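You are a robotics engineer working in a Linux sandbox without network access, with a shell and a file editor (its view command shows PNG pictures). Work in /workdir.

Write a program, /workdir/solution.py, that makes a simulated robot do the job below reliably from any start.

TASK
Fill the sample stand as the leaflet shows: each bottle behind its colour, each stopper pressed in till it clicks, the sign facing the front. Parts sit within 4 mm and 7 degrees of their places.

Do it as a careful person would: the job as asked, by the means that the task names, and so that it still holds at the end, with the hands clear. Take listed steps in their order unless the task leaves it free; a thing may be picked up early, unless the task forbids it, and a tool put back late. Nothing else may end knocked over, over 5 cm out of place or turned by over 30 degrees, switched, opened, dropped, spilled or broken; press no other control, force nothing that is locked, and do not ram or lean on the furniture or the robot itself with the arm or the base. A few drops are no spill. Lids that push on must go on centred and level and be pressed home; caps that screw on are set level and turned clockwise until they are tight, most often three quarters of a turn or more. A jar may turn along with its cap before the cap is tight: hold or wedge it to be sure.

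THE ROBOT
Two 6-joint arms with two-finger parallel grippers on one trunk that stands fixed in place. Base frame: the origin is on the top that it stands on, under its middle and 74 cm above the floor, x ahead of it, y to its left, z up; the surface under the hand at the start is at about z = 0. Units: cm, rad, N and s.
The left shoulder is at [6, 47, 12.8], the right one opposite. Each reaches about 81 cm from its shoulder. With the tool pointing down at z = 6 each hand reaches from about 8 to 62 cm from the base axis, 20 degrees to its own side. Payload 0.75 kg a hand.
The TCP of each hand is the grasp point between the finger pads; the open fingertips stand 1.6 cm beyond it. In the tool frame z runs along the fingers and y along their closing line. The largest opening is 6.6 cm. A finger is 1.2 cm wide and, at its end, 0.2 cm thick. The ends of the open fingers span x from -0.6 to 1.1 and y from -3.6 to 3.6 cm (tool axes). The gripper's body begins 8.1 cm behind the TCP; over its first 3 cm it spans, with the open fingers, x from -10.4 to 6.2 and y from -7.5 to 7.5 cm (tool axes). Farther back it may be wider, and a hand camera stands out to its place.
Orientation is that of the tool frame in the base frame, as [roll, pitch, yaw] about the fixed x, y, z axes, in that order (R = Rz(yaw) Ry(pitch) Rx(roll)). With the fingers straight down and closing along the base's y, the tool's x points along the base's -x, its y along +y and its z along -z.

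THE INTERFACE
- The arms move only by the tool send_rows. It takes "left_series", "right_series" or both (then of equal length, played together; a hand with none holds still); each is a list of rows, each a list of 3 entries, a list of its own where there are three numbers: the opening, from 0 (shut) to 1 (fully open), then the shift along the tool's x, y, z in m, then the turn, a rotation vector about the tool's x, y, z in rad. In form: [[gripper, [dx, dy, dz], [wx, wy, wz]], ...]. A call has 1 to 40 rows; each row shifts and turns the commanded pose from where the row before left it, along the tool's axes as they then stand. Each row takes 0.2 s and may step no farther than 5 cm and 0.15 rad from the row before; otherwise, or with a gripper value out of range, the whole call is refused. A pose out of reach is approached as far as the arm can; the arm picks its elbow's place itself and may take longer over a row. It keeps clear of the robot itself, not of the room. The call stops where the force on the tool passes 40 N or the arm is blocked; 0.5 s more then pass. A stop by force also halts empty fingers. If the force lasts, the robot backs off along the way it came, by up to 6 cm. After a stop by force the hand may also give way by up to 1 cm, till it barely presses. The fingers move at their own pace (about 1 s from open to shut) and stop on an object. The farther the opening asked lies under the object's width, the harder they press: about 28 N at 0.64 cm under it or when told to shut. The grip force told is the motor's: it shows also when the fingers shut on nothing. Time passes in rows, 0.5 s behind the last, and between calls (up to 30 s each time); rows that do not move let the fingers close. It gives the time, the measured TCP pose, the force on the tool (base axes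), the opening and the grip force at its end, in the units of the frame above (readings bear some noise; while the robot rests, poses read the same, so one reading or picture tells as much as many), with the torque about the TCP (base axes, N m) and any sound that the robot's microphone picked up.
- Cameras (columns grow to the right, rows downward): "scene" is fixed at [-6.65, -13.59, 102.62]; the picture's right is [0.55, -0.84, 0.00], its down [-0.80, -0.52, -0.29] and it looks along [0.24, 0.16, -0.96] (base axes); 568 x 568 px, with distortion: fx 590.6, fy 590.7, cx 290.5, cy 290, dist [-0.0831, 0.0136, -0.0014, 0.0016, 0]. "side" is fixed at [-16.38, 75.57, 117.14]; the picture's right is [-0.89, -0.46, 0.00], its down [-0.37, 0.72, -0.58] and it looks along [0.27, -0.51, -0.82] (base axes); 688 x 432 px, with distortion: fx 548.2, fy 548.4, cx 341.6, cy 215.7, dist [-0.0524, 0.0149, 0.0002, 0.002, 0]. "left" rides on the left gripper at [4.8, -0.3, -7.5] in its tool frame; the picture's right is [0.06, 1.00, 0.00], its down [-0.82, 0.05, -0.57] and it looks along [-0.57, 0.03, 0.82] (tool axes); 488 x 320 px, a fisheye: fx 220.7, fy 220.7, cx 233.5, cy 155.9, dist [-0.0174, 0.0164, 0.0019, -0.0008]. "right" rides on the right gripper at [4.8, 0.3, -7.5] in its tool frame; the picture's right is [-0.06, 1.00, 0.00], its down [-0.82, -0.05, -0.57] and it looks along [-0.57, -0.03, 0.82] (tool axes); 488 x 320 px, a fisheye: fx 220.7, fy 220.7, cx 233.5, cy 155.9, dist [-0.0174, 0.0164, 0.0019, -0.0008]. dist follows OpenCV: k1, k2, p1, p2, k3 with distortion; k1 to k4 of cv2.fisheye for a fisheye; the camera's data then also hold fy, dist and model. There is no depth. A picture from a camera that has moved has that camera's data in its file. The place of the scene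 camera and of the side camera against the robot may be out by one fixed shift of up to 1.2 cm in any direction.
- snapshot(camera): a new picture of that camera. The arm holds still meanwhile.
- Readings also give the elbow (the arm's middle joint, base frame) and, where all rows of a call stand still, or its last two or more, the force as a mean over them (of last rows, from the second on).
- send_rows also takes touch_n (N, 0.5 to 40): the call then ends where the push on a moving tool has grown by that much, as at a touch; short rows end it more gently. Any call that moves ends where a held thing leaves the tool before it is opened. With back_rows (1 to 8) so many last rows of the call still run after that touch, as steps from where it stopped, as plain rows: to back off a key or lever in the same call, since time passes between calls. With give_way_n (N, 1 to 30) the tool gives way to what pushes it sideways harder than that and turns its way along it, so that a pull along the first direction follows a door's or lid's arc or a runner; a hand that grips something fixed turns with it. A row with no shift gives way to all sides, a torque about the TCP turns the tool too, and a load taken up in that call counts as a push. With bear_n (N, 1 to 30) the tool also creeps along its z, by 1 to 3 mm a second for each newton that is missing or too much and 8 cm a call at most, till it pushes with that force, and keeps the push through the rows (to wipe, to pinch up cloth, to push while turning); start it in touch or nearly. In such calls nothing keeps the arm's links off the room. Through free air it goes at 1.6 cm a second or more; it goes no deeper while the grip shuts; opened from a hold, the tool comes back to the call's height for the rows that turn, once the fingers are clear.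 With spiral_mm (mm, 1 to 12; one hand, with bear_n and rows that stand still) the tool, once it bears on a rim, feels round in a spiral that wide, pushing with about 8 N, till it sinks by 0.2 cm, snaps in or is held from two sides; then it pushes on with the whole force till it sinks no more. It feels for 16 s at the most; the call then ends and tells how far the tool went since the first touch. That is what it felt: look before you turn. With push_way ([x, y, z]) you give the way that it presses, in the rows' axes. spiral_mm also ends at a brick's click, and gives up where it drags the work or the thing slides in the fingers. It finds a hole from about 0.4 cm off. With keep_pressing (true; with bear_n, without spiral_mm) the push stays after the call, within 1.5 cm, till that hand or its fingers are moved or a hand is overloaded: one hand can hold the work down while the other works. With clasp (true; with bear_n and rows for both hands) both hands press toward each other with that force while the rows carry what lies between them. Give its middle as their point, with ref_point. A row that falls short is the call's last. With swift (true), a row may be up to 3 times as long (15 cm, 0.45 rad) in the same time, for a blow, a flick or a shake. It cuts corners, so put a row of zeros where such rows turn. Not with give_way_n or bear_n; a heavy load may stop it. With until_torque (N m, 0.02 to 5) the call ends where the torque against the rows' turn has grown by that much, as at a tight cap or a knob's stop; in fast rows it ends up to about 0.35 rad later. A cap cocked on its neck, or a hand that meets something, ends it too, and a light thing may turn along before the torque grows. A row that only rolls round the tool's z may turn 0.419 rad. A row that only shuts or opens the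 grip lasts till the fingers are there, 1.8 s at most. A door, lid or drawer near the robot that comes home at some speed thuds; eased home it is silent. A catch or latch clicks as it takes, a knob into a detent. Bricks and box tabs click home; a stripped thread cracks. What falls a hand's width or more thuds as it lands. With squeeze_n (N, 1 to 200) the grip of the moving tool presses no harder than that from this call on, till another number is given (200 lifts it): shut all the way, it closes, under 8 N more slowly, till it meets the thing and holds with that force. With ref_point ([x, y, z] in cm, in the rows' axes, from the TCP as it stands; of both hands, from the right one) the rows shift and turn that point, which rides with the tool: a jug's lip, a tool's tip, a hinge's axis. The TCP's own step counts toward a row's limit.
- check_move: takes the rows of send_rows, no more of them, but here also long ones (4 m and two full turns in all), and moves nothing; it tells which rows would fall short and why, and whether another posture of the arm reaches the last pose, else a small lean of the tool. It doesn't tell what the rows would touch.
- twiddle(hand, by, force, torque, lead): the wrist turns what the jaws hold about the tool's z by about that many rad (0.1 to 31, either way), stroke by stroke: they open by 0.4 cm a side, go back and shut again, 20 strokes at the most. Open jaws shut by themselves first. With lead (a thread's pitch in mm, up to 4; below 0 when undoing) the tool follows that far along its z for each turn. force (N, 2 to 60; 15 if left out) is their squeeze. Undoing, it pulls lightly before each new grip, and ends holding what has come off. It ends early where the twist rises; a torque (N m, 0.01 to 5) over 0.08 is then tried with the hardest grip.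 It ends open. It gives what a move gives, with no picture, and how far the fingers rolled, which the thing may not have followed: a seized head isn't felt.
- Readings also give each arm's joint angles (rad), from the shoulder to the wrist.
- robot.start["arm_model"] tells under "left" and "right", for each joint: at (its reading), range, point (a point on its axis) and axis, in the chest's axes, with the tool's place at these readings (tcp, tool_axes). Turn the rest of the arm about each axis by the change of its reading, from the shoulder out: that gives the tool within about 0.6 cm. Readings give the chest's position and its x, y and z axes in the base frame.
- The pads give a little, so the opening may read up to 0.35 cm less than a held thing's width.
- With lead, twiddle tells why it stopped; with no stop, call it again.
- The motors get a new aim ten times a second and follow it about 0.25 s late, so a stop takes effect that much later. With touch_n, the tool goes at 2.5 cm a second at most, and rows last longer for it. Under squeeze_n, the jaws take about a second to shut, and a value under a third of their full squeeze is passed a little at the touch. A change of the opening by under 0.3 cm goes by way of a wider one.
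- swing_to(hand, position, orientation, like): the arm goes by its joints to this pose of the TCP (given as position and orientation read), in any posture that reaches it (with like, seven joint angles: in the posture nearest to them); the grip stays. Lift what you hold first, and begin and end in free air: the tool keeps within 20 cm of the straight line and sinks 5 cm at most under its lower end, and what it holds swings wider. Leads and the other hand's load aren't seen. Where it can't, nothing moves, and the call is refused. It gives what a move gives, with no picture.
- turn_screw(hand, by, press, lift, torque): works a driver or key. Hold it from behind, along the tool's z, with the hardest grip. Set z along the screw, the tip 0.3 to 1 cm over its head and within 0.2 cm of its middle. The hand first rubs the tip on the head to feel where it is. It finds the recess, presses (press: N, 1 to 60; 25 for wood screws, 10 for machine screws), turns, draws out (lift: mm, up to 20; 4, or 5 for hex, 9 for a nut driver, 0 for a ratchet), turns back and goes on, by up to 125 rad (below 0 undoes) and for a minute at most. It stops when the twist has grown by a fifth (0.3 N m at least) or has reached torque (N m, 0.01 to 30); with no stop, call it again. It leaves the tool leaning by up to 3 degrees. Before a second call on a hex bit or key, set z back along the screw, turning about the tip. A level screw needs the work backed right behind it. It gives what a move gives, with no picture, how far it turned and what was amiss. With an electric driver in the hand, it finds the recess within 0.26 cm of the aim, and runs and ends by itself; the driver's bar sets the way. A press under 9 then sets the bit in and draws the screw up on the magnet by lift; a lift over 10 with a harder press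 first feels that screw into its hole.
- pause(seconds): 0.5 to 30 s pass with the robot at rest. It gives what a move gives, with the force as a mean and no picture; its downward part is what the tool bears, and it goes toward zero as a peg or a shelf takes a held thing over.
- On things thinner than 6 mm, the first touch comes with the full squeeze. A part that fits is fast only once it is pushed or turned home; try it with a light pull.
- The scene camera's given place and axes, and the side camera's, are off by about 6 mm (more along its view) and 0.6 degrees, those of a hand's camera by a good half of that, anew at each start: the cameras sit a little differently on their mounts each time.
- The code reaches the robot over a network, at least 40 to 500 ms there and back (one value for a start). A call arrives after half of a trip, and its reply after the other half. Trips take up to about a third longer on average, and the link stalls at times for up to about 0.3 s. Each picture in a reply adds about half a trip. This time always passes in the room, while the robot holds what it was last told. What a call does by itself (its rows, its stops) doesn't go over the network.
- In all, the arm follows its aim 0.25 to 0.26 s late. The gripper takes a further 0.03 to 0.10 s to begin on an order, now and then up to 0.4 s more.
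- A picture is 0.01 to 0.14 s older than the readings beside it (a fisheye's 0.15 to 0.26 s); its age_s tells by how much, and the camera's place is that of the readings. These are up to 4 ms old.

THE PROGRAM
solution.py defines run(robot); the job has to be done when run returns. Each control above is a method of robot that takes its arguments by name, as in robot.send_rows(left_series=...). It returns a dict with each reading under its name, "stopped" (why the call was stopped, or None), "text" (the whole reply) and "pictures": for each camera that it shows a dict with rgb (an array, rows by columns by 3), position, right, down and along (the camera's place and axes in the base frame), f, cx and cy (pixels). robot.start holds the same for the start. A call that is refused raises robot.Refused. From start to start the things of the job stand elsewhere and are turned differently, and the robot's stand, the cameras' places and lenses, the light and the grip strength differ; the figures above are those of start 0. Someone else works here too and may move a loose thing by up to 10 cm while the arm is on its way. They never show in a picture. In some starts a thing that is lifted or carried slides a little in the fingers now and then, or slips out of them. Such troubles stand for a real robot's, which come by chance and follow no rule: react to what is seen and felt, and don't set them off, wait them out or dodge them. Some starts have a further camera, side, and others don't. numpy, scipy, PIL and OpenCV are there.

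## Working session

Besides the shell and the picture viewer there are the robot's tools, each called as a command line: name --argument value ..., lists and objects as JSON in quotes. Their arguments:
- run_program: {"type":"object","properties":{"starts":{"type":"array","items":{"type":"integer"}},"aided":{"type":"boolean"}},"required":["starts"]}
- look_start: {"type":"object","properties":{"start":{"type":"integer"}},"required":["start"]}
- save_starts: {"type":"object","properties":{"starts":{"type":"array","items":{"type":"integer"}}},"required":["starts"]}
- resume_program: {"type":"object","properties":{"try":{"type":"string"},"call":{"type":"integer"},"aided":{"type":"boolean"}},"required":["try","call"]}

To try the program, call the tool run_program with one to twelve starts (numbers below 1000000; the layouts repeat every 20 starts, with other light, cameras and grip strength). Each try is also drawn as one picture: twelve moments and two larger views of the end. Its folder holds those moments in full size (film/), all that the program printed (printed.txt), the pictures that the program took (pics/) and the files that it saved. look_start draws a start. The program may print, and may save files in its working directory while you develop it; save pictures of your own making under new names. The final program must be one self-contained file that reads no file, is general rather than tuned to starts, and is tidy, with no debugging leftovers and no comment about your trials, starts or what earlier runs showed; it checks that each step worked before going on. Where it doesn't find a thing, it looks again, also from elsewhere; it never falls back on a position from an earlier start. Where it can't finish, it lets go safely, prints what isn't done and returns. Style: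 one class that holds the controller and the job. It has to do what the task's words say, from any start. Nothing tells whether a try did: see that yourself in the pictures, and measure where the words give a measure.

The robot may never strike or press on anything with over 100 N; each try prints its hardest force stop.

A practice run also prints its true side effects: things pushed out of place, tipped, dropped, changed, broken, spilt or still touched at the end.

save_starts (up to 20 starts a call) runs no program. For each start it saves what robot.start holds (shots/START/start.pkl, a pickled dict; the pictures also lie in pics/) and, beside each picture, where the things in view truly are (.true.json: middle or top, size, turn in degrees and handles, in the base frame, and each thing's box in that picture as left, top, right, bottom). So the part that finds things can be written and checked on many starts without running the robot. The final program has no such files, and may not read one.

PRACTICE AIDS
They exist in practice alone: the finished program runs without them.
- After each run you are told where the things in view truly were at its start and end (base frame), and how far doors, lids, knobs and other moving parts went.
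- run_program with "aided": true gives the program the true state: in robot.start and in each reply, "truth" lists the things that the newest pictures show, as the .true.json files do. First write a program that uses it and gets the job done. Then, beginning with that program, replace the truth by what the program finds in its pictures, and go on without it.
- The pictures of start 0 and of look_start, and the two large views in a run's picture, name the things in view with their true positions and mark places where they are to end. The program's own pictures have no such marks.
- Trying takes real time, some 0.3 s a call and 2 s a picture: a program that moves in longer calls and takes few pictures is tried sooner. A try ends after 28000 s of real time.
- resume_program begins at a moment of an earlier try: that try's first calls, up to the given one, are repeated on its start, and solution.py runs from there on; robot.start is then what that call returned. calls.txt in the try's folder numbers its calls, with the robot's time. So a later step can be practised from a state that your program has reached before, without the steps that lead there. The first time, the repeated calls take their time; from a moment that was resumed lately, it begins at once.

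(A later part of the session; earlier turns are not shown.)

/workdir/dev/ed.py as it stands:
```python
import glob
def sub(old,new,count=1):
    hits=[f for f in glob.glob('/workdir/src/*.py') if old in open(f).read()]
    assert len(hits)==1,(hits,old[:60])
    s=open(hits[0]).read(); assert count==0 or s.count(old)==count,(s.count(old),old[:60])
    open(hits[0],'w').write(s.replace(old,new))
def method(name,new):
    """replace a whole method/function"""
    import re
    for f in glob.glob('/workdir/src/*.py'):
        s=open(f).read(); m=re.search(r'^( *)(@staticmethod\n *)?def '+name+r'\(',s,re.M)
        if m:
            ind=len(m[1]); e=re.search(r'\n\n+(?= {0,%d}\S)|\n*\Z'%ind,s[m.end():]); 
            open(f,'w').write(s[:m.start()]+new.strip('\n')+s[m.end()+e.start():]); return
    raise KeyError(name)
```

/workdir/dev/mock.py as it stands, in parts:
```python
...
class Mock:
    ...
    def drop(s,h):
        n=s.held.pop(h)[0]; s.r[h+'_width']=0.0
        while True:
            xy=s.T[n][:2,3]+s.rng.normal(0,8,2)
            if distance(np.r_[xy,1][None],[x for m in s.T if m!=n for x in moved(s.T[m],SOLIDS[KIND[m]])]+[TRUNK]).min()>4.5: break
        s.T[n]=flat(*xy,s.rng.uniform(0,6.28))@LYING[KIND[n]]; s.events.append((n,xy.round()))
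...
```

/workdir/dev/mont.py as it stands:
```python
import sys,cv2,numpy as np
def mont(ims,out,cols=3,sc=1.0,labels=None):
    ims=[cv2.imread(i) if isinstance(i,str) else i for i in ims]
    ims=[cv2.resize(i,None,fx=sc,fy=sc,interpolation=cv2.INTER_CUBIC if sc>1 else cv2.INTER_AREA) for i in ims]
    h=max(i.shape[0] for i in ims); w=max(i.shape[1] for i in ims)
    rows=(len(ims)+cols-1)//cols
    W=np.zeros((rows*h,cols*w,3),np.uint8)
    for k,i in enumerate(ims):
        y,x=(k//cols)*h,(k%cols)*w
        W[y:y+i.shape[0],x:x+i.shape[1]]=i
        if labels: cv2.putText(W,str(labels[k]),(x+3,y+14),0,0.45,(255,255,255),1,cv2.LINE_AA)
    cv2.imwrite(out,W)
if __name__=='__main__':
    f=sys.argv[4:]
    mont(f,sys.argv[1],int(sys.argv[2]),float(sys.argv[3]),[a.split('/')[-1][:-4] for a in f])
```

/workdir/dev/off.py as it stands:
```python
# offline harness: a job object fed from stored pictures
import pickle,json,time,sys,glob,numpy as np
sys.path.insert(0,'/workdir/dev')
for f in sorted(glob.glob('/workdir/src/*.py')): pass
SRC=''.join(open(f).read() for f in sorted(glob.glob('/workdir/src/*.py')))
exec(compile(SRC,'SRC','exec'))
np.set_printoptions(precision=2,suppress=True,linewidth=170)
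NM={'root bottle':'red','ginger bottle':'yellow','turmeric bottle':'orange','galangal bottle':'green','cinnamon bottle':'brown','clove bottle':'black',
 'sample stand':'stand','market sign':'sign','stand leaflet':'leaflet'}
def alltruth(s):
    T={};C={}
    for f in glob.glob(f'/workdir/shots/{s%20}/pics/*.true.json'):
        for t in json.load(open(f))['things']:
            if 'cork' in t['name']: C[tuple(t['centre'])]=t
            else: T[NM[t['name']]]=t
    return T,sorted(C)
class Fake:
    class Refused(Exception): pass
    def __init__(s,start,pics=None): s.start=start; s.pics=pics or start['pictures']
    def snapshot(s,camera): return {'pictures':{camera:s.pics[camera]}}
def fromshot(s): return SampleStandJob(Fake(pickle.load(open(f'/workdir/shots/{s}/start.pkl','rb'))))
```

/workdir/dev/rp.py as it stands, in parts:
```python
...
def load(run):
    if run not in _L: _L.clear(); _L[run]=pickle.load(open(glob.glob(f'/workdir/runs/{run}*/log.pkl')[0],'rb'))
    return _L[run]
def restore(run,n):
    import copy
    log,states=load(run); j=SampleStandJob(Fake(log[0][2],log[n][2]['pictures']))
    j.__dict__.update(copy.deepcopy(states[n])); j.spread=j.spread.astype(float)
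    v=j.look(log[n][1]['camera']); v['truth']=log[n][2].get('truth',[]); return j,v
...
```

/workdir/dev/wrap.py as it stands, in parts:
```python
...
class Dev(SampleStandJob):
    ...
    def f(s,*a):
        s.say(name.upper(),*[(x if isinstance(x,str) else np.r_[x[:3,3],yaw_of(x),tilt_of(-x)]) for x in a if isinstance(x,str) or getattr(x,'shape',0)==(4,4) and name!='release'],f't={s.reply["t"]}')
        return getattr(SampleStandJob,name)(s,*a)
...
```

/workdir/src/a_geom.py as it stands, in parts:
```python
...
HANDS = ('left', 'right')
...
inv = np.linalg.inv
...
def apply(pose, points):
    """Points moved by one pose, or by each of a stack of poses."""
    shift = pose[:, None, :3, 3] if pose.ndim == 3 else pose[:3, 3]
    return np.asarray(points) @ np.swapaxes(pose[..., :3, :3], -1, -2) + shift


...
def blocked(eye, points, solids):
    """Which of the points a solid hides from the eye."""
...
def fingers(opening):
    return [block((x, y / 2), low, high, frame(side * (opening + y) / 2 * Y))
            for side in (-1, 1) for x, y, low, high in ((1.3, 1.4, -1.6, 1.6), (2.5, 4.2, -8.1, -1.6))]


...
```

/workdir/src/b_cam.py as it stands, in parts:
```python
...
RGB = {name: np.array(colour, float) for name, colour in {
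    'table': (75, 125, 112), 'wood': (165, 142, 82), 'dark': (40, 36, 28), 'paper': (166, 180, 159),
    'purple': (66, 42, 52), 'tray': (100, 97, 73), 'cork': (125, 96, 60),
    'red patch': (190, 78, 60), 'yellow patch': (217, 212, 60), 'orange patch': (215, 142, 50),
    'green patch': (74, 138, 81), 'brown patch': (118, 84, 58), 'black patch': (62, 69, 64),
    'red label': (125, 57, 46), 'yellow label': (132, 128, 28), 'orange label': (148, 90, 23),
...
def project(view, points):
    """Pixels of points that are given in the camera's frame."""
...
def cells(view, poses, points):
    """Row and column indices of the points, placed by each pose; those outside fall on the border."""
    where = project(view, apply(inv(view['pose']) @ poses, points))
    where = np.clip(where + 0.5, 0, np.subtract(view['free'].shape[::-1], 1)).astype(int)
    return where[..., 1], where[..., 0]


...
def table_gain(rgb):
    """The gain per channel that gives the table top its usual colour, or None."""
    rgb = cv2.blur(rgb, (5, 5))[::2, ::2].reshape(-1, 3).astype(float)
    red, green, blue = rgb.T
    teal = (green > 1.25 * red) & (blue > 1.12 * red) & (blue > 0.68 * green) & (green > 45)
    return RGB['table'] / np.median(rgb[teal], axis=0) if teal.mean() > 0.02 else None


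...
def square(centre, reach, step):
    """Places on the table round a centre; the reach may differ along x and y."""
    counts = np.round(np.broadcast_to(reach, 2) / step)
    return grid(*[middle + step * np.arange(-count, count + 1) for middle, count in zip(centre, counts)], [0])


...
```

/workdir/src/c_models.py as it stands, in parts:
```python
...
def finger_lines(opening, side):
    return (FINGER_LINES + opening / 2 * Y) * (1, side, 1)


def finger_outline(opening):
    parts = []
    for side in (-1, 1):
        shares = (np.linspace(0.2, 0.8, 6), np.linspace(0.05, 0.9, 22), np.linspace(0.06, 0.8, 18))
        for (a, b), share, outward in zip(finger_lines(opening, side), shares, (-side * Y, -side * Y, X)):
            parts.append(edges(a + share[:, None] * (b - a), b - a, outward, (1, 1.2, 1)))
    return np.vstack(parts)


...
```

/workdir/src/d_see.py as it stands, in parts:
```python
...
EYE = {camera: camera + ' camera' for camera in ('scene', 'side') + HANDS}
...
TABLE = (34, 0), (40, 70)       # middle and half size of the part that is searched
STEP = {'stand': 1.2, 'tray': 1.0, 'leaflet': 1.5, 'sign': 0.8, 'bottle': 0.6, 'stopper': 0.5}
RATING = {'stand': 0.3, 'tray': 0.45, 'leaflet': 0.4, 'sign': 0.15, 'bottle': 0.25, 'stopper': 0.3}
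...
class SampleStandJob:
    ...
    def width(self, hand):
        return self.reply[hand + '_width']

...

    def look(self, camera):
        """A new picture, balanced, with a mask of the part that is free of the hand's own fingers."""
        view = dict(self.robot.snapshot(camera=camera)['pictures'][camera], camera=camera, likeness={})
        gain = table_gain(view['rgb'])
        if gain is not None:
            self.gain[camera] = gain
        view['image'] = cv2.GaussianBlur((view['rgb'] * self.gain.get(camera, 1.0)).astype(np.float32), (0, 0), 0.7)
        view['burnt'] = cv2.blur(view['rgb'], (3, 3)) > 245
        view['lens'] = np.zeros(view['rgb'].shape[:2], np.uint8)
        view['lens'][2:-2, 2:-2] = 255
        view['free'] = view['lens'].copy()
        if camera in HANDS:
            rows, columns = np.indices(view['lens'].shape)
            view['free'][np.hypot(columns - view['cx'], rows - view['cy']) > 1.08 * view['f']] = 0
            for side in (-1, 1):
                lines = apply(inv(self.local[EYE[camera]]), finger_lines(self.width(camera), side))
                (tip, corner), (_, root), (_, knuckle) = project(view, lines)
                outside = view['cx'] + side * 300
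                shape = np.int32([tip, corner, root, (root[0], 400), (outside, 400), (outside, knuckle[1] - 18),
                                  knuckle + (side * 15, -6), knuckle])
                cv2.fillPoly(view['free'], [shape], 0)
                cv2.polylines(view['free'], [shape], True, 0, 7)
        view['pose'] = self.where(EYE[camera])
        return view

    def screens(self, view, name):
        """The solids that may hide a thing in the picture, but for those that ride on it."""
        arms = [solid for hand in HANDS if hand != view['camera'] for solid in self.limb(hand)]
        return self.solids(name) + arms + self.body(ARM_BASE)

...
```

```bash
cd /workdir
for s in 67 72 73 74; do echo "== $s"; grep -E "TROUBLE|FORCED|LOOSE|Traceback" runs/020_start$s/out.txt | sed 's/^\[[0-9]*\] *//' | uniq -c | awk '!seen[$0]++' | cut -c1-140; done; cut -c1-170 runs/020_start77/out.txt | head -50
```

```text
== 67
      1 FORCED DROP red at [35.01 34.29 19.63]
      1 TROUBLE red has slipped out of the fingers
      1 LOOSE root bottle [38.0 34.7 1.7] 90
      1 FORCED DROP orange at [34.36 34.42 19.99]
      1 TROUBLE orange has slipped out of the fingers
      1 LOOSE turmeric bottle [27.8 36.0 1.7] 90
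      6 TROUBLE no grip brings orange to its place
      1 FORCED DROP stopper 1 at [28.19 -17.22 18.25]
      1 TROUBLE stopper 1 has slipped out of the fingers
      1 TROUBLE stopper 1 is out of reach
      1 TROUBLE stopper 1 is no longer where it was
      1 FORCED DROP stopper 4 at [25.52 -19.09 16.01]
      1 TROUBLE stopper 4 has slipped out of the fingers
      1 LOOSE cork stopper [13.4 -5.7 1.3] 180
      1 TROUBLE stopper 4 is out of reach
      3 TROUBLE stopper 4 does not go in
      1 FORCED DROP stopper 5 at [30.81 -12.92 16.55]
      1 TROUBLE stopper 5 has slipped out of the fingers
      1 LOOSE cork stopper [36.9 0.4 1.3] 59
      1 LOOSE cork stopper [16.1 -0.7 1.3] 180
      1 TROUBLE stopper 5 is not under the fingers
      5 TROUBLE stopper 5 does not go in
      1 FORCED DROP stopper 6 at [25.22 -12.77 16.41]
      1 TROUBLE stopper 6 has slipped out of the fingers
      1 LOOSE cork stopper [25.2 -11.5 2.7] 64
      1 LOOSE cork stopper [13.3 8.2 1.3] 91
      1 TROUBLE stopper 6 is out of reach
      3 TROUBLE stopper 6 does not go in
== 72
      1 FORCED DROP yellow at [22.76 30.41 19.66]
      1 TROUBLE yellow has slipped out of the fingers
      1 LOOSE ginger bottle [25.0 39.7 1.7] 90
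      6 TROUBLE the left arm was stopped: out of reach
      1 FORCED DROP green at [39.57 18.73 20.01]
      1 TROUBLE green has slipped out of the fingers
      1 LOOSE galangal bottle [24.2 24.5 1.7] 90
      1 FORCED DROP stopper 3 at [33.5 6.36 16.56]
      1 TROUBLE stopper 3 has slipped out of the fingers
      1 LOOSE cork stopper [32.5 -4.6 1.3] 180
      2 TROUBLE stopper 3 is not under the fingers
      4 TROUBLE stopper 3 does not go in
      1 TROUBLE there is no free spot for stopper 3
== 73
      1 FORCED DROP yellow at [29.09 11.34 19.27]
      1 TROUBLE yellow has slipped out of the fingers
      1 LOOSE ginger bottle [32.4 20.8 1.7] 90
      1 TROUBLE yellow is out of reach
      1 TROUBLE not found: yellow
      1 FORCED DROP stopper 3 at [28.28 -1.61 16.63]
      1 TROUBLE stopper 3 has slipped out of the fingers
      1 LOOSE cork stopper [36.5 -11.0 1.3] 180
      2 TROUBLE stopper 3 is not under the fingers
      4 TROUBLE stopper 3 does not go in
      1 TROUBLE there is no free spot for stopper 3
== 74
      1 FORCED DROP yellow at [29.42 50.52 19.84]
      1 TROUBLE yellow has slipped out of the fingers
      1 LOOSE ginger bottle [29.2 46.1 1.7] 90
      1 LOOSE ginger bottle [36.6 17.5 18.2] 179
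      1 FORCED DROP black at [35.93 2.28 19.14]
      1 TROUBLE black has slipped out of the fingers
      1 LOOSE ginger bottle [36.4 17.5 5.5] 180
      1 LOOSE clove bottle [46.1 -7.0 1.7] 90
      6 TROUBLE no grip brings black to its place
      1 TROUBLE stopper 2 has slipped out of the fingers
      1 LOOSE cork stopper [22.1 -2.8 1.3] 180
      6 TROUBLE stopper 2 does not go in
      1 TROUBLE there is no free spot for stopper 2
[0] FIND stand leaflet tray sign red yellow orange green brown black
[3]       search stand 0.87 [36.4 4.36 -111.76]
[3]     s stand ok 371/0.92 d=0.23   err [0.94 -0.23 -0.0] tilt 0.0/0 dyaw -0.6
[3]       search tray 0.91 [33.63 -27.13 89.31]
[3]       search leaflet 0.80 [63.82 19.7 -104.11]
[3]       search sign 0.68 [47.4 -27.0 90.0]
[3]     s sign ok 162/0.73 d=0.22   err [0.41 -0.22 0.0] tilt 0.0/0 dyaw -0.1
[3]     s black ok 97/0.80 d=0.09   err [0.79 -0.26 0.0] tilt 0.0/0
[3]     s red ok 92/0.75 d=0.04   err [0.94 -0.39 0.0] tilt 0.0/0
[3]     s yellow ok 86/0.72 d=0.09   err [0.89 -0.1 -0.0] tilt 0.0/0
[3]     s brown ok 91/0.78 d=0.21   err [0.86 -0.15 0.0] tilt 0.0/0
[3]     s orange ok 86/0.71 d=0.05   err [0.85 -0.12 -0.0] tilt 0.0/0
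[3]     s green ok 78/0.66 d=0.13   err [0.85 -0.17 0.0] tilt 0.0/0
[4]     fingers True 92/1.00
[6]     fingers True 89/0.97
[6]       search stand 0.04 [33.89 8.17 -112.17]
[6]     r stand FAIL 89/0.21 d=0.00   err [0.69 -0.13 -0.0] tilt 0.0/0 dyaw -0.5
[6]       search stand 0.04 [33.89 8.17 -112.17]
[6]     r stand FAIL 89/0.21 d=0.00   err [0.69 -0.13 -0.0] tilt 0.0/0 dyaw -0.5
[8]     fingers True 83/0.90
[8]       search stand 0.11 [34.64 7.43 -107.19]
[8]     r stand FAIL 68/0.18 d=0.00   err [0.69 -0.13 -0.0] tilt 0.0/0 dyaw -0.5
[8]       search stand 0.11 [34.64 7.43 -107.19]
[8]     r stand FAIL 68/0.18 d=0.00   err [0.69 -0.13 -0.0] tilt 0.0/0 dyaw -0.5
[10]     fingers True 91/0.99
[10]       search stand 0.09 [34.19 6.23 -112.92]
[10]     r stand FAIL 70/0.21 d=0.00   err [0.69 -0.13 -0.0] tilt 0.0/0 dyaw -0.5
[10]       search stand 0.09 [34.19 6.23 -112.92]
[10]     r stand FAIL 70/0.21 d=0.00   err [0.69 -0.13 -0.0] tilt 0.0/0 dyaw -0.5
[12]     fingers True 92/1.00
[12]       search stand 0.03 [34.79 6.53 -117.21]
[12]     r stand FAIL 80/0.22 d=0.00   err [0.69 -0.13 -0.0] tilt 0.0/0 dyaw -0.5
[12]       search stand 0.03 [34.79 6.53 -117.21]
[12]     r stand FAIL 80/0.22 d=0.00   err [0.69 -0.13 -0.0] tilt 0.0/0 dyaw -0.5
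[14]     fingers True 90/0.98
[14]       search stand 0.07 [34.79 9.37 -109.36]
[14]     r stand FAIL 83/0.21 d=0.00   err [0.69 -0.13 -0.0] tilt 0.0/0 dyaw -0.5
[14]       search stand 0.07 [34.79 9.37 -109.36]
[14]     r stand FAIL 83/0.21 d=0.00   err [0.69 -0.13 -0.0] tilt 0.0/0 dyaw -0.5
[16]     fingers True 92/1.00
[16]       search stand 0.06 [33.14 6.37 -115.78]
[16]     r stand FAIL 77/0.20 d=0.00   err [0.69 -0.13 -0.0] tilt 0.0/0 dyaw -0.5
[16]       search stand 0.06 [33.14 6.37 -115.78]
[16]     r stand FAIL 77/0.20 d=0.00   err [0.69 -0.13 -0.0] tilt 0.0/0 dyaw -0.5
[16] TROUBLE the right camera could not be calibrated
[16] RECOVER t=48.8
[18] FIND
[20]       search stand 0.86 [36.29 4.43 -111.48]
[20]     s stand ok 377/0.93 374/0.92 d=0.02   err [0.71 -0.14 -0.0] tilt 0.0/0 dyaw -0.5
[20]       search tray 0.91 [33.75 -27.38 90.74]
```

```bash
cd /workdir && for s in 75 76 78; do echo "== $s"; grep -E "TROUBLE|FORCED|LOOSE|Traceback" runs/020_start$s/out.txt | awk '{k=$0; sub(/^\[[0-9]*\] */,"",k)} !seen[k]++' | cut -c1-140; done
```

```text
== 75
[86] FORCED DROP orange at [34.53 20.53 20.03]
[86] TROUBLE orange has slipped out of the fingers
[91]    LOOSE turmeric bottle [38.5 20.2 5.7] 90
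[113] TROUBLE not found: orange
[154] TROUBLE orange is out of reach
[244] FORCED DROP brown at [24.17 10.78 19.52]
[244] TROUBLE brown has slipped out of the fingers
[255] TROUBLE brown is no longer where it was
[295] TROUBLE the left arm was stopped: stopped in row 7 (left hand): the force on the tool passed its limit at 41 N (the readings are from 
[551] TROUBLE the right hand does not come to rest on its mark
== 76
[87] FORCED DROP orange at [30.06 2.58 20.03]
[87] TROUBLE orange has slipped out of the fingers
[92]    LOOSE turmeric bottle [33.4 15.6 5.7] 90
[92] TROUBLE no grip brings orange to its place
[114] FORCED DROP green at [17.51 28.34 19.33]
[114] TROUBLE green has slipped out of the fingers
[119]    LOOSE galangal bottle [15.1 38.6 1.7] 90
[119] TROUBLE green is out of reach
[144] TROUBLE not found: green
[290] FORCED DROP black at [16.41 0.94 21.12]
[290] TROUBLE black has slipped out of the fingers
[294]    LOOSE turmeric bottle [33.3 15.7 5.7] 90
[294]    LOOSE clove bottle [18.0 4.8 1.7] 90
[294] TROUBLE no grip brings black to its place
== 78
[43] TROUBLE not found: red
[54] TROUBLE red is no longer where it was
[228] FORCED DROP orange at [31.96 28.24 19.76]
[228] TROUBLE orange has slipped out of the fingers
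[233]    LOOSE turmeric bottle [28.3 32.0 1.7] 90
[233] TROUBLE no grip brings orange to its place
[252] FORCED DROP green at [24.75 20.99 19.58]
[252] TROUBLE green has slipped out of the fingers
[257]    LOOSE turmeric bottle [27.1 30.5 1.7] 90
[257]    LOOSE galangal bottle [13.6 61.7 1.7] 90
[257] TROUBLE no grip brings green to its place
[269] TROUBLE the bottle taken for brown is red
[330] FORCED DROP stopper 2 at [28.96 -13.51 17.17]
[330] TROUBLE stopper 2 has slipped out of the fingers
[335]    LOOSE cork stopper [-1.1 -35.2 1.4] 91
[341] TROUBLE stopper 2 is not under the fingers
```

```bash
cd /workdir && head -75 runs/020_start78/out.txt | grep -v "search \(stand\|tray\)\|stand ok\|fingers" | cut -c1-150; cat > /tmp/p.py <<'EOF'
exec(open('/workdir/dev/rp.py').read().split("if __name__")[0])
ims=[];lab=[]
for run,n in (('020_start77',6),('020_start77',10),('020_start78',3)):
    log,_=load(run); c=log[n][1]['camera']; rgb=log[n][2]['pictures'][c]['rgb']; print(run,n,c,table_gain(rgb))
    j,v=restore(run,n)
    a=rgb[...,::-1]; b=np.clip(v['image'],0,255).astype(np.uint8)[...,::-1]
    if c=='scene': a=a[:320,:488]; b=b[:320,:488]
    ims+=[a,b]; lab+=[f'{run} {n} raw','balanced']
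mont(ims,'/workdir/v/a.png',2,1.4,lab)
EOF
python /tmp/p.py
```

```text
[0] FIND stand leaflet tray sign red yellow orange green brown black
[3]       search leaflet 0.79 [61.57 9.18 -85.02]
[3]       search sign 0.66 [42.8 -26.4 89.31]
[3]     s sign ok 56/0.60 d=0.39   err [0.46 0.8 0.0] tilt 0.0/0 dyaw -0.6
[3]     s black FAIL 12/0.11 d=0.00   err [-18.8 9.75 0.0] tilt 0.0/0
[3]     s yellow ok 92/0.75 d=0.06   err [0.92 0.95 0.0] tilt 0.0/0
[3]     s green ok 110/0.90 d=0.03   err [0.8 1.04 0.0] tilt 0.0/0
[3]     s orange ok 100/0.84 d=0.16   err [0.8 0.96 -0.0] tilt 0.0/0
[3]     s brown ok 104/0.87 d=0.15   err [4.21 10.41 0.0] tilt 0.0/0
[4]     s black FAIL 31/0.40 d=0.00   err [-21.65 -71.78 0.0] tilt 0.0/0
[15]     l black ok 84/0.71 d=0.02   err [0.32 0.89 0.0] tilt 0.0/0
[15]     l red FAIL 13/0.52 d=0.00   err [-0.1 1.13 -2.38] tilt 90.0/0
[17]     l red FAIL 0/0.00 d=0.00   err [0.21 0.84 -2.38] tilt 90.0/0
[19]     l red FAIL 19/0.24 d=0.00   err [0.27 0.78 -2.38] tilt 90.0/0
[21]     l stand FAIL 0/0.00 d=0.00   err [0.4 0.87 -0.0] tilt 0.1/0 dyaw 0.0
[21]     l red FAIL 48/0.52 d=0.00   err [1.48 -1.68 0.0] tilt 0.0/0
[21]     l red FAIL 23/0.41 d=0.00   err [2.29 -2.08 -2.38] tilt 90.0/0
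[35]     r stand FAIL 18/0.86 d=0.00   err [0.42 0.67 -0.0] tilt 0.1/0 dyaw -0.0
[35]     r red FAIL 11/0.48 d=0.00   err [-20.34 -98.66 -2.38] tilt 90.0/0
[41]     r stand FAIL 0/0.00 d=0.00   err [0.4 0.68 -0.0] tilt 0.1/0 dyaw -0.1
[43]     r red FAIL 25/0.42 d=0.00   err [2.67 2.96 -2.38] tilt 90.0/0
[43] TROUBLE not found: red
020_start77 6 right None
020_start77 10 right None
020_start78 3 scene [0.88 0.96 0.96]
```

View /workdir/v/a.png

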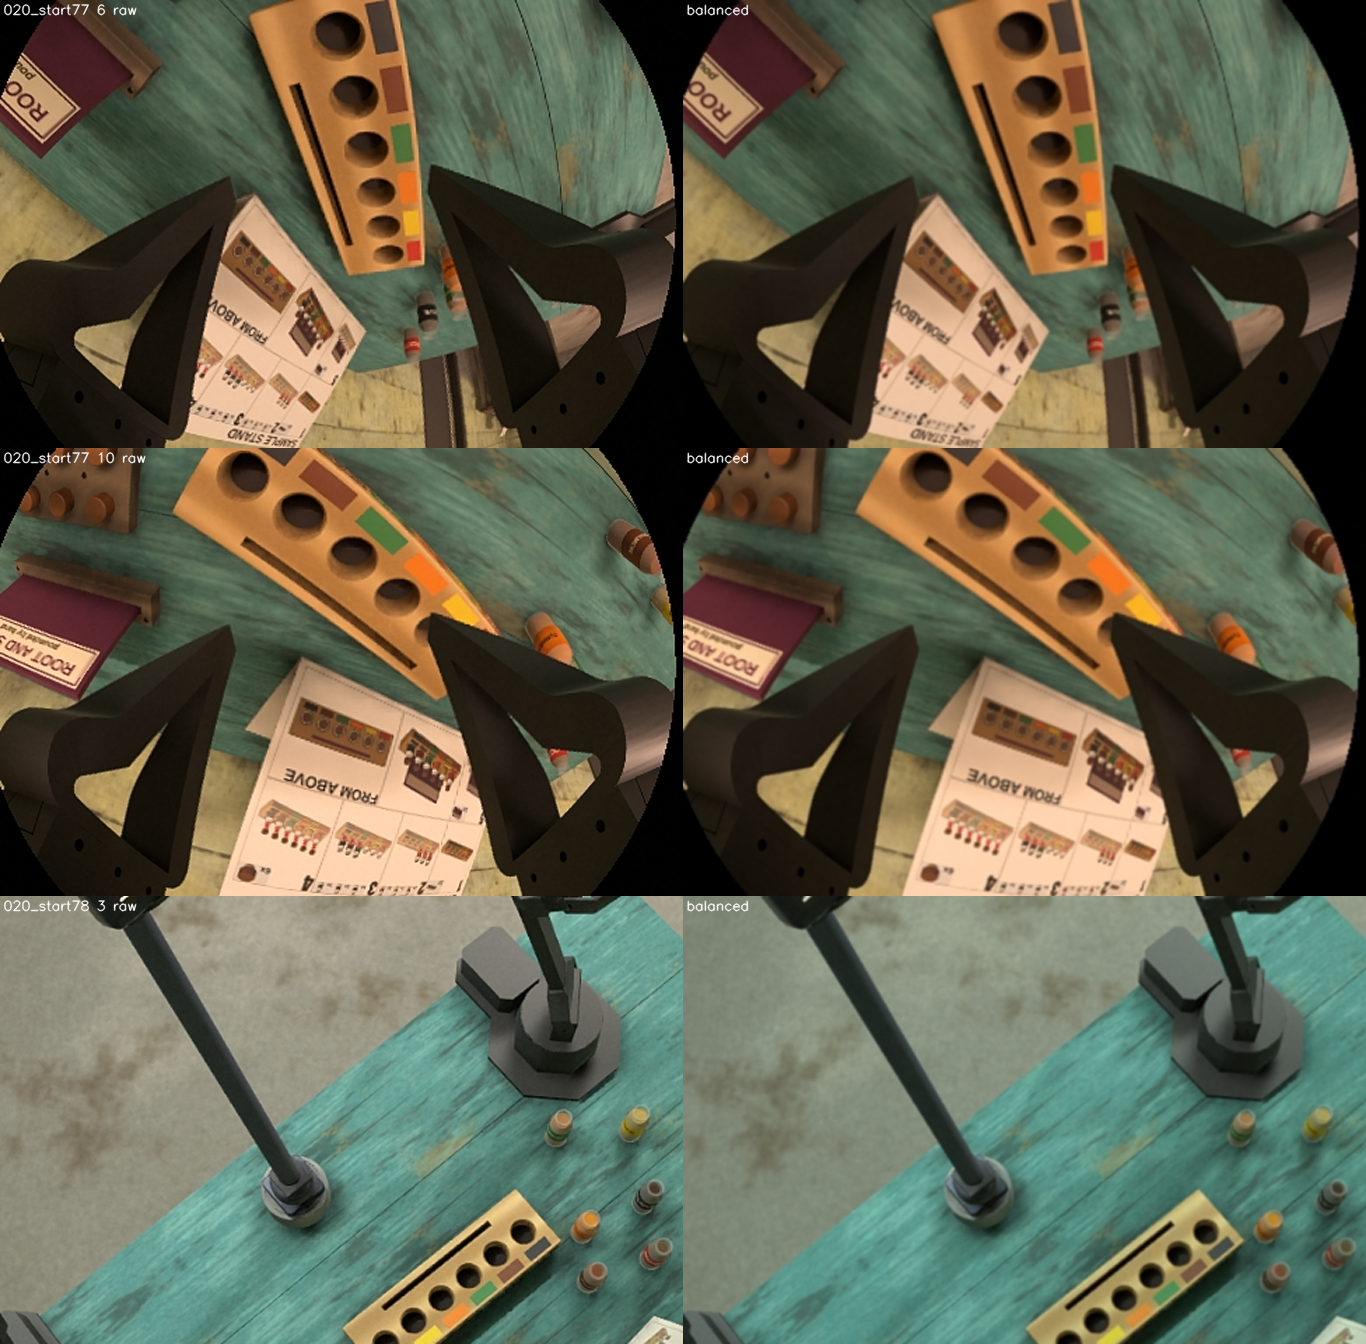

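save_starts --starts '[1000,1001,1002,1003,1004,1005,1006,1007,1008,1009,1010,1011,1012,1013,1014,1015,1016,1017,1018,1019]'

```text
shots/1000: start.pkl, pics/000_scene.true.json, pics/000_right.true.json, pics/000_left.true.json, pics/000_side.true.json
shots/1001: start.pkl, pics/000_scene.true.json, pics/000_right.true.json, pics/000_left.true.json, pics/000_side.true.json
shots/1002: start.pkl, pics/000_scene.true.json, pics/000_right.true.json, pics/000_left.true.json, pics/000_side.true.json
shots/1003: start.pkl, pics/000_scene.true.json, pics/000_right.true.json, pics/000_left.true.json, pics/000_side.true.json
shots/1004: start.pkl, pics/000_scene.true.json, pics/000_right.true.json, pics/000_left.true.json, pics/000_side.true.json
shots/1005: start.pkl, pics/000_scene.true.json, pics/000_right.true.json, pics/000_left.true.json, pics/000_side.true.json
shots/1006: start.pkl, pics/000_scene.true.json, pics/000_right.true.json, pics/000_left.true.json, pics/000_side.true.json
shots/1007: start.pkl, pics/000_scene.true.json, pics/000_right.true.json, pics/000_left.true.json, pics/000_side.true.json
shots/1008: start.pkl, pics/000_scene.true.json, pics/000_right.true.json, pics/000_left.true.json, pics/000_side.true.json
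shots/1009: start.pkl, pics/000_scene.true.json, pics/000_right.true.json, pics/000_left.true.json, pics/000_side.true.json
shots/1010: start.pkl, pics/000_scene.true.json, pics/000_right.true.json, pics/000_left.true.json, pics/000_side.true.json
shots/1011: start.pkl, pics/000_scene.true.json, pics/000_right.true.json, pics/000_left.true.json, pics/000_side.true.json
shots/1012: start.pkl, pics/000_scene.true.json, pics/000_right.true.json, pics/000_left.true.json, pics/000_side.true.json
shots/1013: start.pkl, pics/000_scene.true.json, pics/000_right.true.json, pics/000_left.true.json, pics/000_side.true.json
shots/1014: start.pkl, pics/000_scene.true.json, pics/000_right.true.json, pics/000_left.true.json, pics/000_side.true.json
shots/1015: start.pkl, pics/000_scene.true.json, pics/000_right.true.json, pics/000_left.true.json, pics/000_side.true.json
shots/1016: start.pkl, pics/000_scene.true.json, pics/000_right.true.json, pics/000_left.true.json, pics/000_side.true.json
shots/1017: start.pkl, pics/000_scene.true.json, pics/000_right.true.json, pics/000_left.true.json, pics/000_side.true.json
shots/1018: start.pkl, pics/000_scene.true.json, pics/000_right.true.json, pics/000_left.true.json, pics/000_side.true.json
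shots/1019: start.pkl, pics/000_scene.true.json, pics/000_right.true.json, pics/000_left.true.json, pics/000_side.true.json
```

```bash
cd /workdir; cat dev/q2.py; cat dev/q10.py; df -h . | tail -1; du -sh runs shots
```

```text
exec(open('/workdir/dev/off.py').read())
import builtins
cam=sys.argv[1]
F=fit_edges; last={}
def fit_edges(*a):
    r=F(*a)
    if len(a[4])>2: last['f']=r
    return r
S=SampleStandJob.search
def search(self,view,name,*a):
    r=S(self,view,name,*a); last[name]=r; return r
SampleStandJob.search=search
O=SampleStandJob.observe
def observe(self,view,name,g,ls):
    r=O(self,view,name,g,ls); last[name+'e']=last['f'][:2]; return r
SampleStandJob.observe=observe
for s in map(int,sys.argv[2].split(',')) if len(sys.argv)>2 else range(20):
    j=fromshot(s); T,C=alltruth(s); last.clear()
    if cam not in j.reply['pictures']: continue
    v=j.look(cam); o=f'{s:2d}'; t0=time.time()
    for g in (['stand'],['leaflet'],['tray'],['sign'],BOTTLES): j.discover(v,g)
    for n in ('stand','leaflet','tray','sign')+BOTTLES:
        r,p=last[n]; p=j.where(n) if n in j.local else p
        if n=='tray':
            if len(C)==6: c=np.mean(C,0); y=-90
            else: o+=f' tray? {r:.2f}'; continue
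        elif n not in T: o+=f' {n}? {r:.2f}'; continue
        else: c=T[n]['centre']; y=T[n]['yaw']
        e=norm(p[:2,3]-c[:2]) if p is not None else 99
        dy=np.degrees(wrap(2*(yaw_of(p)-np.radians(y)))/2 if n in('tray','sign') else wrap(yaw_of(p)-np.radians(y))) if p is not None and n not in BOTTLES else 0
        bad=e>3.5 or abs(dy)>5; got=n in j.local
        E=last.get(n+'e'); 
        o+=f' {n[:2]}{r*100:.0f}'+(f'/{E[0]},{E[1]*100:.0f}' if E else '')+({(0,1):'',(1,1):f'[WRONG {e:.0f},{dy:.0f}]',(0,0):'[miss]',(1,0):'-'}[int(bad),int(got)])
    print(o,f'{time.time()-t0:.0f}s',flush=True)
# colour margins in close views; odd calls
exec(open('/workdir/dev/rp.py').read().split("if __name__")[0])
import re
rows=[]
for d in sorted(glob.glob('/workdir/runs/017_*')+glob.glob('/workdir/runs/016_*')):
    run=d.split('/')[-1]; L=open(d+'/out.txt').read().split('\n'); o=run[-2:]
    seen=set()
    for l in L:
        m=re.match(r'\[(\d+)\] GRASP (\w+) (\w+) ',l)
        if m and m[3] in BOTTLES and m[3] not in seen:
            seen.add(m[3]); j,v=restore(run,int(m[1])); n=m[3]; j.track(v,n,2)
            pose=facing(j.where(n)[None],v['pose'][:3,3]); r={c:rate(v,MARKS[c][:2],pose)[0] for c in BOTTLES}
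            b=max((c for c in r if c!=n),key=r.get); o+=f' {n[:3]} {r[n]:.2f}/{b[:3]} {r[b]:.2f}'
    print(o,flush=True)
/dev/vda        252G  6.8G   75G   9% /
5.2G	runs
164M	shots
```

save_starts --starts '[1020,1021,1022,1023,1024,1025,1026,1027,1028,1029,1030,1031,1032,1033,1034,1035,1036,1037,1038,1039]'

```text
shots/1020: start.pkl, pics/000_scene.true.json, pics/000_right.true.json, pics/000_left.true.json, pics/000_side.true.json
shots/1021: start.pkl, pics/000_scene.true.json, pics/000_right.true.json, pics/000_left.true.json, pics/000_side.true.json
shots/1022: start.pkl, pics/000_scene.true.json, pics/000_right.true.json, pics/000_left.true.json, pics/000_side.true.json
shots/1023: start.pkl, pics/000_scene.true.json, pics/000_right.true.json, pics/000_left.true.json, pics/000_side.true.json
shots/1024: start.pkl, pics/000_scene.true.json, pics/000_right.true.json, pics/000_left.true.json, pics/000_side.true.json
shots/1025: start.pkl, pics/000_scene.true.json, pics/000_right.true.json, pics/000_left.true.json, pics/000_side.true.json
shots/1026: start.pkl, pics/000_scene.true.json, pics/000_right.true.json, pics/000_left.true.json, pics/000_side.true.json
shots/1027: start.pkl, pics/000_scene.true.json, pics/000_right.true.json, pics/000_left.true.json, pics/000_side.true.json
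shots/1028: start.pkl, pics/000_scene.true.json, pics/000_right.true.json, pics/000_left.true.json, pics/000_side.true.json
shots/1029: start.pkl, pics/000_scene.true.json, pics/000_right.true.json, pics/000_left.true.json, pics/000_side.true.json
shots/1030: start.pkl, pics/000_scene.true.json, pics/000_right.true.json, pics/000_left.true.json, pics/000_side.true.json
shots/1031: start.pkl, pics/000_scene.true.json, pics/000_right.true.json, pics/000_left.true.json, pics/000_side.true.json
shots/1032: start.pkl, pics/000_scene.true.json, pics/000_right.true.json, pics/000_left.true.json, pics/000_side.true.json
shots/1033: start.pkl, pics/000_scene.true.json, pics/000_right.true.json, pics/000_left.true.json, pics/000_side.true.json
shots/1034: start.pkl, pics/000_scene.true.json, pics/000_right.true.json, pics/000_left.true.json, pics/000_side.true.json
shots/1035: start.pkl, pics/000_scene.true.json, pics/000_right.true.json, pics/000_left.true.json, pics/000_side.true.json
shots/1036: start.pkl, pics/000_scene.true.json, pics/000_right.true.json, pics/000_left.true.json, pics/000_side.true.json
shots/1037: start.pkl, pics/000_scene.true.json, pics/000_right.true.json, pics/000_left.true.json, pics/000_side.true.json
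shots/1038: start.pkl, pics/000_scene.true.json, pics/000_right.true.json, pics/000_left.true.json, pics/000_side.true.json
shots/1039: start.pkl, pics/000_scene.true.json, pics/000_right.true.json, pics/000_left.true.json, pics/000_side.true.json
```

save_starts --starts '[1040,1041,1042,1043,1044,1045,1046,1047,1048,1049,1050,1051,1052,1053,1054,1055,1056,1057,1058,1059]'

```text
shots/1040: start.pkl, pics/000_scene.true.json, pics/000_right.true.json, pics/000_left.true.json, pics/000_side.true.json
shots/1041: start.pkl, pics/000_scene.true.json, pics/000_right.true.json, pics/000_left.true.json, pics/000_side.true.json
shots/1042: start.pkl, pics/000_scene.true.json, pics/000_right.true.json, pics/000_left.true.json, pics/000_side.true.json
shots/1043: start.pkl, pics/000_scene.true.json, pics/000_right.true.json, pics/000_left.true.json, pics/000_side.true.json
shots/1044: start.pkl, pics/000_scene.true.json, pics/000_right.true.json, pics/000_left.true.json, pics/000_side.true.json
shots/1045: start.pkl, pics/000_scene.true.json, pics/000_right.true.json, pics/000_left.true.json, pics/000_side.true.json
shots/1046: start.pkl, pics/000_scene.true.json, pics/000_right.true.json, pics/000_left.true.json, pics/000_side.true.json
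shots/1047: start.pkl, pics/000_scene.true.json, pics/000_right.true.json, pics/000_left.true.json, pics/000_side.true.json
shots/1048: start.pkl, pics/000_scene.true.json, pics/000_right.true.json, pics/000_left.true.json, pics/000_side.true.json
shots/1049: start.pkl, pics/000_scene.true.json, pics/000_right.true.json, pics/000_left.true.json, pics/000_side.true.json
shots/1050: start.pkl, pics/000_scene.true.json, pics/000_right.true.json, pics/000_left.true.json, pics/000_side.true.json
shots/1051: start.pkl, pics/000_scene.true.json, pics/000_right.true.json, pics/000_left.true.json, pics/000_side.true.json
shots/1052: start.pkl, pics/000_scene.true.json, pics/000_right.true.json, pics/000_left.true.json, pics/000_side.true.json
shots/1053: start.pkl, pics/000_scene.true.json, pics/000_right.true.json, pics/000_left.true.json, pics/000_side.true.json
shots/1054: start.pkl, pics/000_scene.true.json, pics/000_right.true.json, pics/000_left.true.json, pics/000_side.true.json
shots/1055: start.pkl, pics/000_scene.true.json, pics/000_right.true.json, pics/000_left.true.json, pics/000_side.true.json
shots/1056: start.pkl, pics/000_scene.true.json, pics/000_right.true.json, pics/000_left.true.json, pics/000_side.true.json
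shots/1057: start.pkl, pics/000_scene.true.json, pics/000_right.true.json, pics/000_left.true.json, pics/000_side.true.json
shots/1058: start.pkl, pics/000_scene.true.json, pics/000_right.true.json, pics/000_left.true.json, pics/000_side.true.json
shots/1059: start.pkl, pics/000_scene.true.json, pics/000_right.true.json, pics/000_left.true.json, pics/000_side.true.json
```

save_starts --starts '[1060,1061,1062,1063,1064,1065,1066,1067,1068,1069,1070,1071,1072,1073,1074,1075,1076,1077,1078,1079]'

```text
shots/1060: start.pkl, pics/000_scene.true.json, pics/000_right.true.json, pics/000_left.true.json, pics/000_side.true.json
shots/1061: start.pkl, pics/000_scene.true.json, pics/000_right.true.json, pics/000_left.true.json, pics/000_side.true.json
shots/1062: start.pkl, pics/000_scene.true.json, pics/000_right.true.json, pics/000_left.true.json, pics/000_side.true.json
shots/1063: start.pkl, pics/000_scene.true.json, pics/000_right.true.json, pics/000_left.true.json, pics/000_side.true.json
shots/1064: start.pkl, pics/000_scene.true.json, pics/000_right.true.json, pics/000_left.true.json, pics/000_side.true.json
shots/1065: start.pkl, pics/000_scene.true.json, pics/000_right.true.json, pics/000_left.true.json, pics/000_side.true.json
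shots/1066: start.pkl, pics/000_scene.true.json, pics/000_right.true.json, pics/000_left.true.json, pics/000_side.true.json
shots/1067: start.pkl, pics/000_scene.true.json, pics/000_right.true.json, pics/000_left.true.json, pics/000_side.true.json
shots/1068: start.pkl, pics/000_scene.true.json, pics/000_right.true.json, pics/000_left.true.json, pics/000_side.true.json
shots/1069: start.pkl, pics/000_scene.true.json, pics/000_right.true.json, pics/000_left.true.json, pics/000_side.true.json
shots/1070: start.pkl, pics/000_scene.true.json, pics/000_right.true.json, pics/000_left.true.json, pics/000_side.true.json
shots/1071: start.pkl, pics/000_scene.true.json, pics/000_right.true.json, pics/000_left.true.json, pics/000_side.true.json
shots/1072: start.pkl, pics/000_scene.true.json, pics/000_right.true.json, pics/000_left.true.json, pics/000_side.true.json
shots/1073: start.pkl, pics/000_scene.true.json, pics/000_right.true.json, pics/000_left.true.json, pics/000_side.true.json
shots/1074: start.pkl, pics/000_scene.true.json, pics/000_right.true.json, pics/000_left.true.json, pics/000_side.true.json
shots/1075: start.pkl, pics/000_scene.true.json, pics/000_right.true.json, pics/000_left.true.json, pics/000_side.true.json
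shots/1076: start.pkl, pics/000_scene.true.json, pics/000_right.true.json, pics/000_left.true.json, pics/000_side.true.json
shots/1077: start.pkl, pics/000_scene.true.json, pics/000_right.true.json, pics/000_left.true.json, pics/000_side.true.json
shots/1078: start.pkl, pics/000_scene.true.json, pics/000_right.true.json, pics/000_left.true.json, pics/000_side.true.json
shots/1079: start.pkl, pics/000_scene.true.json, pics/000_right.true.json, pics/000_left.true.json, pics/000_side.true.json
```

save_starts --starts '[1080,1081,1082,1083,1084,1085,1086,1087,1088,1089,1090,1091,1092,1093,1094,1095,1096,1097,1098,1099]'

```text
shots/1080: start.pkl, pics/000_scene.true.json, pics/000_right.true.json, pics/000_left.true.json, pics/000_side.true.json
shots/1081: start.pkl, pics/000_scene.true.json, pics/000_right.true.json, pics/000_left.true.json, pics/000_side.true.json
shots/1082: start.pkl, pics/000_scene.true.json, pics/000_right.true.json, pics/000_left.true.json, pics/000_side.true.json
shots/1083: start.pkl, pics/000_scene.true.json, pics/000_right.true.json, pics/000_left.true.json, pics/000_side.true.json
shots/1084: start.pkl, pics/000_scene.true.json, pics/000_right.true.json, pics/000_left.true.json, pics/000_side.true.json
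shots/1085: start.pkl, pics/000_scene.true.json, pics/000_right.true.json, pics/000_left.true.json, pics/000_side.true.json
shots/1086: start.pkl, pics/000_scene.true.json, pics/000_right.true.json, pics/000_left.true.json, pics/000_side.true.json
shots/1087: start.pkl, pics/000_scene.true.json, pics/000_right.true.json, pics/000_left.true.json, pics/000_side.true.json
shots/1088: start.pkl, pics/000_scene.true.json, pics/000_right.true.json, pics/000_left.true.json, pics/000_side.true.json
shots/1089: start.pkl, pics/000_scene.true.json, pics/000_right.true.json, pics/000_left.true.json, pics/000_side.true.json
shots/1090: start.pkl, pics/000_scene.true.json, pics/000_right.true.json, pics/000_left.true.json, pics/000_side.true.json
shots/1091: start.pkl, pics/000_scene.true.json, pics/000_right.true.json, pics/000_left.true.json, pics/000_side.true.json
shots/1092: start.pkl, pics/000_scene.true.json, pics/000_right.true.json, pics/000_left.true.json, pics/000_side.true.json
shots/1093: start.pkl, pics/000_scene.true.json, pics/000_right.true.json, pics/000_left.true.json, pics/000_side.true.json
shots/1094: start.pkl, pics/000_scene.true.json, pics/000_right.true.json, pics/000_left.true.json, pics/000_side.true.json
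shots/1095: start.pkl, pics/000_scene.true.json, pics/000_right.true.json, pics/000_left.true.json, pics/000_side.true.json
shots/1096: start.pkl, pics/000_scene.true.json, pics/000_right.true.json, pics/000_left.true.json, pics/000_side.true.json
shots/1097: start.pkl, pics/000_scene.true.json, pics/000_right.true.json, pics/000_left.true.json, pics/000_side.true.json
shots/1098: start.pkl, pics/000_scene.true.json, pics/000_right.true.json, pics/000_left.true.json, pics/000_side.true.json
shots/1099: start.pkl, pics/000_scene.true.json, pics/000_right.true.json, pics/000_left.true.json, pics/000_side.true.json
```

save_starts --starts '[1100,1101,1102,1103,1104,1105,1106,1107,1108,1109,1110,1111,1112,1113,1114,1115,1116,1117,67,77]'

```text
shots/1100: start.pkl, pics/000_scene.true.json, pics/000_right.true.json, pics/000_left.true.json, pics/000_side.true.json
shots/1101: start.pkl, pics/000_scene.true.json, pics/000_right.true.json, pics/000_left.true.json, pics/000_side.true.json
shots/1102: start.pkl, pics/000_scene.true.json, pics/000_right.true.json, pics/000_left.true.json, pics/000_side.true.json
shots/1103: start.pkl, pics/000_scene.true.json, pics/000_right.true.json, pics/000_left.true.json, pics/000_side.true.json
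shots/1104: start.pkl, pics/000_scene.true.json, pics/000_right.true.json, pics/000_left.true.json, pics/000_side.true.json
shots/1105: start.pkl, pics/000_scene.true.json, pics/000_right.true.json, pics/000_left.true.json, pics/000_side.true.json
shots/1106: start.pkl, pics/000_scene.true.json, pics/000_right.true.json, pics/000_left.true.json, pics/000_side.true.json
shots/1107: start.pkl, pics/000_scene.true.json, pics/000_right.true.json, pics/000_left.true.json, pics/000_side.true.json
shots/1108: start.pkl, pics/000_scene.true.json, pics/000_right.true.json, pics/000_left.true.json, pics/000_side.true.json
shots/1109: start.pkl, pics/000_scene.true.json, pics/000_right.true.json, pics/000_left.true.json, pics/000_side.true.json
shots/1110: start.pkl, pics/000_scene.true.json, pics/000_right.true.json, pics/000_left.true.json, pics/000_side.true.json
shots/1111: start.pkl, pics/000_scene.true.json, pics/000_right.true.json, pics/000_left.true.json, pics/000_side.true.json
shots/1112: start.pkl, pics/000_scene.true.json, pics/000_right.true.json, pics/000_left.true.json, pics/000_side.true.json
shots/1113: start.pkl, pics/000_scene.true.json, pics/000_right.true.json, pics/000_left.true.json, pics/000_side.true.json
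shots/1114: start.pkl, pics/000_scene.true.json, pics/000_right.true.json, pics/000_left.true.json, pics/000_side.true.json
shots/1115: start.pkl, pics/000_scene.true.json, pics/000_right.true.json, pics/000_left.true.json, pics/000_side.true.json
shots/1116: start.pkl, pics/000_scene.true.json, pics/000_right.true.json, pics/000_left.true.json, pics/000_side.true.json
shots/1117: start.pkl, pics/000_scene.true.json, pics/000_right.true.json, pics/000_left.true.json, pics/000_side.true.json
shots/67: start.pkl, pics/000_scene.true.json, pics/000_right.true.json, pics/000_left.true.json, pics/000_side.true.json
shots/77: start.pkl, pics/000_scene.true.json, pics/000_right.true.json, pics/000_left.true.json, pics/000_side.true.json
```

```bash
cd /workdir && cat > /tmp/e1.py <<'EOF'
exec(open('/workdir/dev/ed.py').read())
method('table_gain','''
def table_gain(view, points):
    """The gain per channel that gives the table top, which most of the points show, its usual colour, or None."""
    rgb, where = cv2.blur(view['rgb'], (5, 5)).astype(float), cells(view, np.eye(4)[None], points)
    shown = rgb[where][view['free'][where] > 0]
    if len(shown) < 40:
        return None
    red, green, blue = np.moveaxis(rgb * RGB['table'] / (np.median(shown, axis=0) + 1), -1, 0)
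    teal = (green > 1.25 * red) & (blue > 1.12 * red) & (blue > 0.68 * green) & (green > 45)
    return RGB['table'] / np.median(rgb[teal], axis=0) if teal.mean() > 0.02 else None
''')
method('look','''
    def look(self, camera):
        """A new picture, balanced, with a mask of the part that is free of the hand's own fingers."""
        view = dict(self.robot.snapshot(camera=camera)['pictures'][camera], camera=camera, likeness={})
        view['pose'] = self.where(EYE[camera])
        view['lens'] = np.zeros(view['rgb'].shape[:2], np.uint8)
        view['lens'][2:-2, 2:-2] = 255
        view['free'] = view['lens'].copy()
        if camera in HANDS:
            mask_hand(view, self.local[EYE[camera]], self.width(camera))
        gain = table_gain(view, TABLE_TOP[~blocked(view['pose'][:3, 3], TABLE_TOP, self.screens(view, None))])
        if gain is not None:
            self.gain[camera] = gain
        view['image'] = cv2.GaussianBlur((view['rgb'] * self.gain.get(camera, 1.0)).astype(np.float32), (0, 0), 0.7)
        view['burnt'] = cv2.blur(view['rgb'], (3, 3)) > 245
        return view
''')
sub('''def finger_outline(opening):''','''def mask_hand(view, mount, opening):
    """Take the fingers and the rim of the lens out of the free part of a hand camera's picture."""
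    rows, columns = np.indices(view['free'].shape)
    view['free'][np.hypot(columns - view['cx'], rows - view['cy']) > 1.08 * view['f']] = 0
    for side in (-1, 1):
        (tip, corner), (_, root), (_, knuckle) = project(view, apply(inv(mount), finger_lines(opening, side)))
        outside = view['cx'] + side * 300
        shape = np.int32([tip, corner, root, (root[0], 400), (outside, 400), (outside, knuckle[1] - 18),
                          knuckle + (side * 15, -6), knuckle])
        cv2.fillPoly(view['free'], [shape], 0)
        cv2.polylines(view['free'], [shape], True, 0, 7)


def finger_outline(opening):''')
sub('''STEP = {''','''TABLE_TOP = square((30, 0), (30, 65), 2.5)
STEP = {''')
EOF
python /tmp/e1.py; cat > dev/q21.py <<'EOF'
exec(open('/workdir/dev/off.py').read())
rows=[]
for s in list(range(1000,1118))+[67,77]:
    j=fromshot(s)
    for c in j.reply['pictures']:
        v=j.look(c); g=j.gain.get(c); im=v['rgb'].astype(np.float32).mean(2)
        hp=im-cv2.GaussianBlur(im,(0,0),1.0); m=cv2.erode(v['free'],np.ones((9,9)))>0
        if g is None: print('none',s,c); continue
        rows.append((s,c,g.mean(),np.log(g[0]/g[1]),np.log(g[2]/g[1]),np.median(abs(hp[m]))*g.mean(),np.percentile(abs(hp[m]),99.5)*g.mean(),(v['rgb'].max(2)>250)[m].mean()))
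pickle.dump(rows,open('/tmp/casts.pkl','wb'))
for k,n in ((2,'gain'),(3,'r/g'),(4,'b/g'),(5,'grain'),(6,'sharp'),(7,'burnt')):
    r=sorted(rows,key=lambda x:x[k]); f=lambda L:' '.join(f'{x[0]}{x[1][:2]}:{x[k]:.2f}' for x in L)
    print(n,f(r[:6]),'| med %.2f |'%r[len(r)//2][k],f(r[-6:]))
EOF
python dev/q21.py
```

```text
gain 1082ri:0.63 67ri:0.69 1047ri:0.71 1037ri:0.74 1080sc:0.74 1116sc:0.74 | med 0.98 | 1114le:1.34 1107sc:1.35 1019ri:1.37 1005sc:1.38 1029ri:1.38 1094si:1.89
r/g 77ri:-0.33 1034le:-0.30 1106sc:-0.25 1073si:-0.25 1052si:-0.24 1080si:-0.23 | med -0.11 | 1045ri:-0.02 1029si:-0.02 1066ri:-0.02 1029sc:-0.02 1029le:-0.01 1114si:-0.01
b/g 1048le:-0.15 1040le:-0.13 1054sc:-0.11 1078sc:-0.11 1035sc:-0.10 1040ri:-0.10 | med -0.02 | 1038le:0.06 1019le:0.06 1013ri:0.07 1052si:0.09 77ri:0.12 1112sc:0.23
grain 1013le:0.79 1110ri:0.79 67ri:0.81 1015le:0.81 1058ri:0.82 1053ri:0.85 | med 1.37 | 1115si:2.16 1054le:2.18 1070le:2.26 1099le:2.29 1051si:2.31 1094si:2.55
sharp 67ri:6.73 1110ri:8.91 1050ri:10.80 1010ri:11.23 1111le:11.49 1067ri:12.00 | med 28.49 | 1040ri:48.01 1007sc:48.08 1017si:48.44 1060le:48.56 1098le:50.41 1041le:50.68
burnt 1003sc:0.00 1003ri:0.00 1003le:0.00 1003si:0.00 1005sc:0.00 1005ri:0.00 | med 0.00 | 1082ri:0.18 1009le:0.19 1034le:0.19 1046le:0.19 1017le:0.20 1081le:0.21
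```

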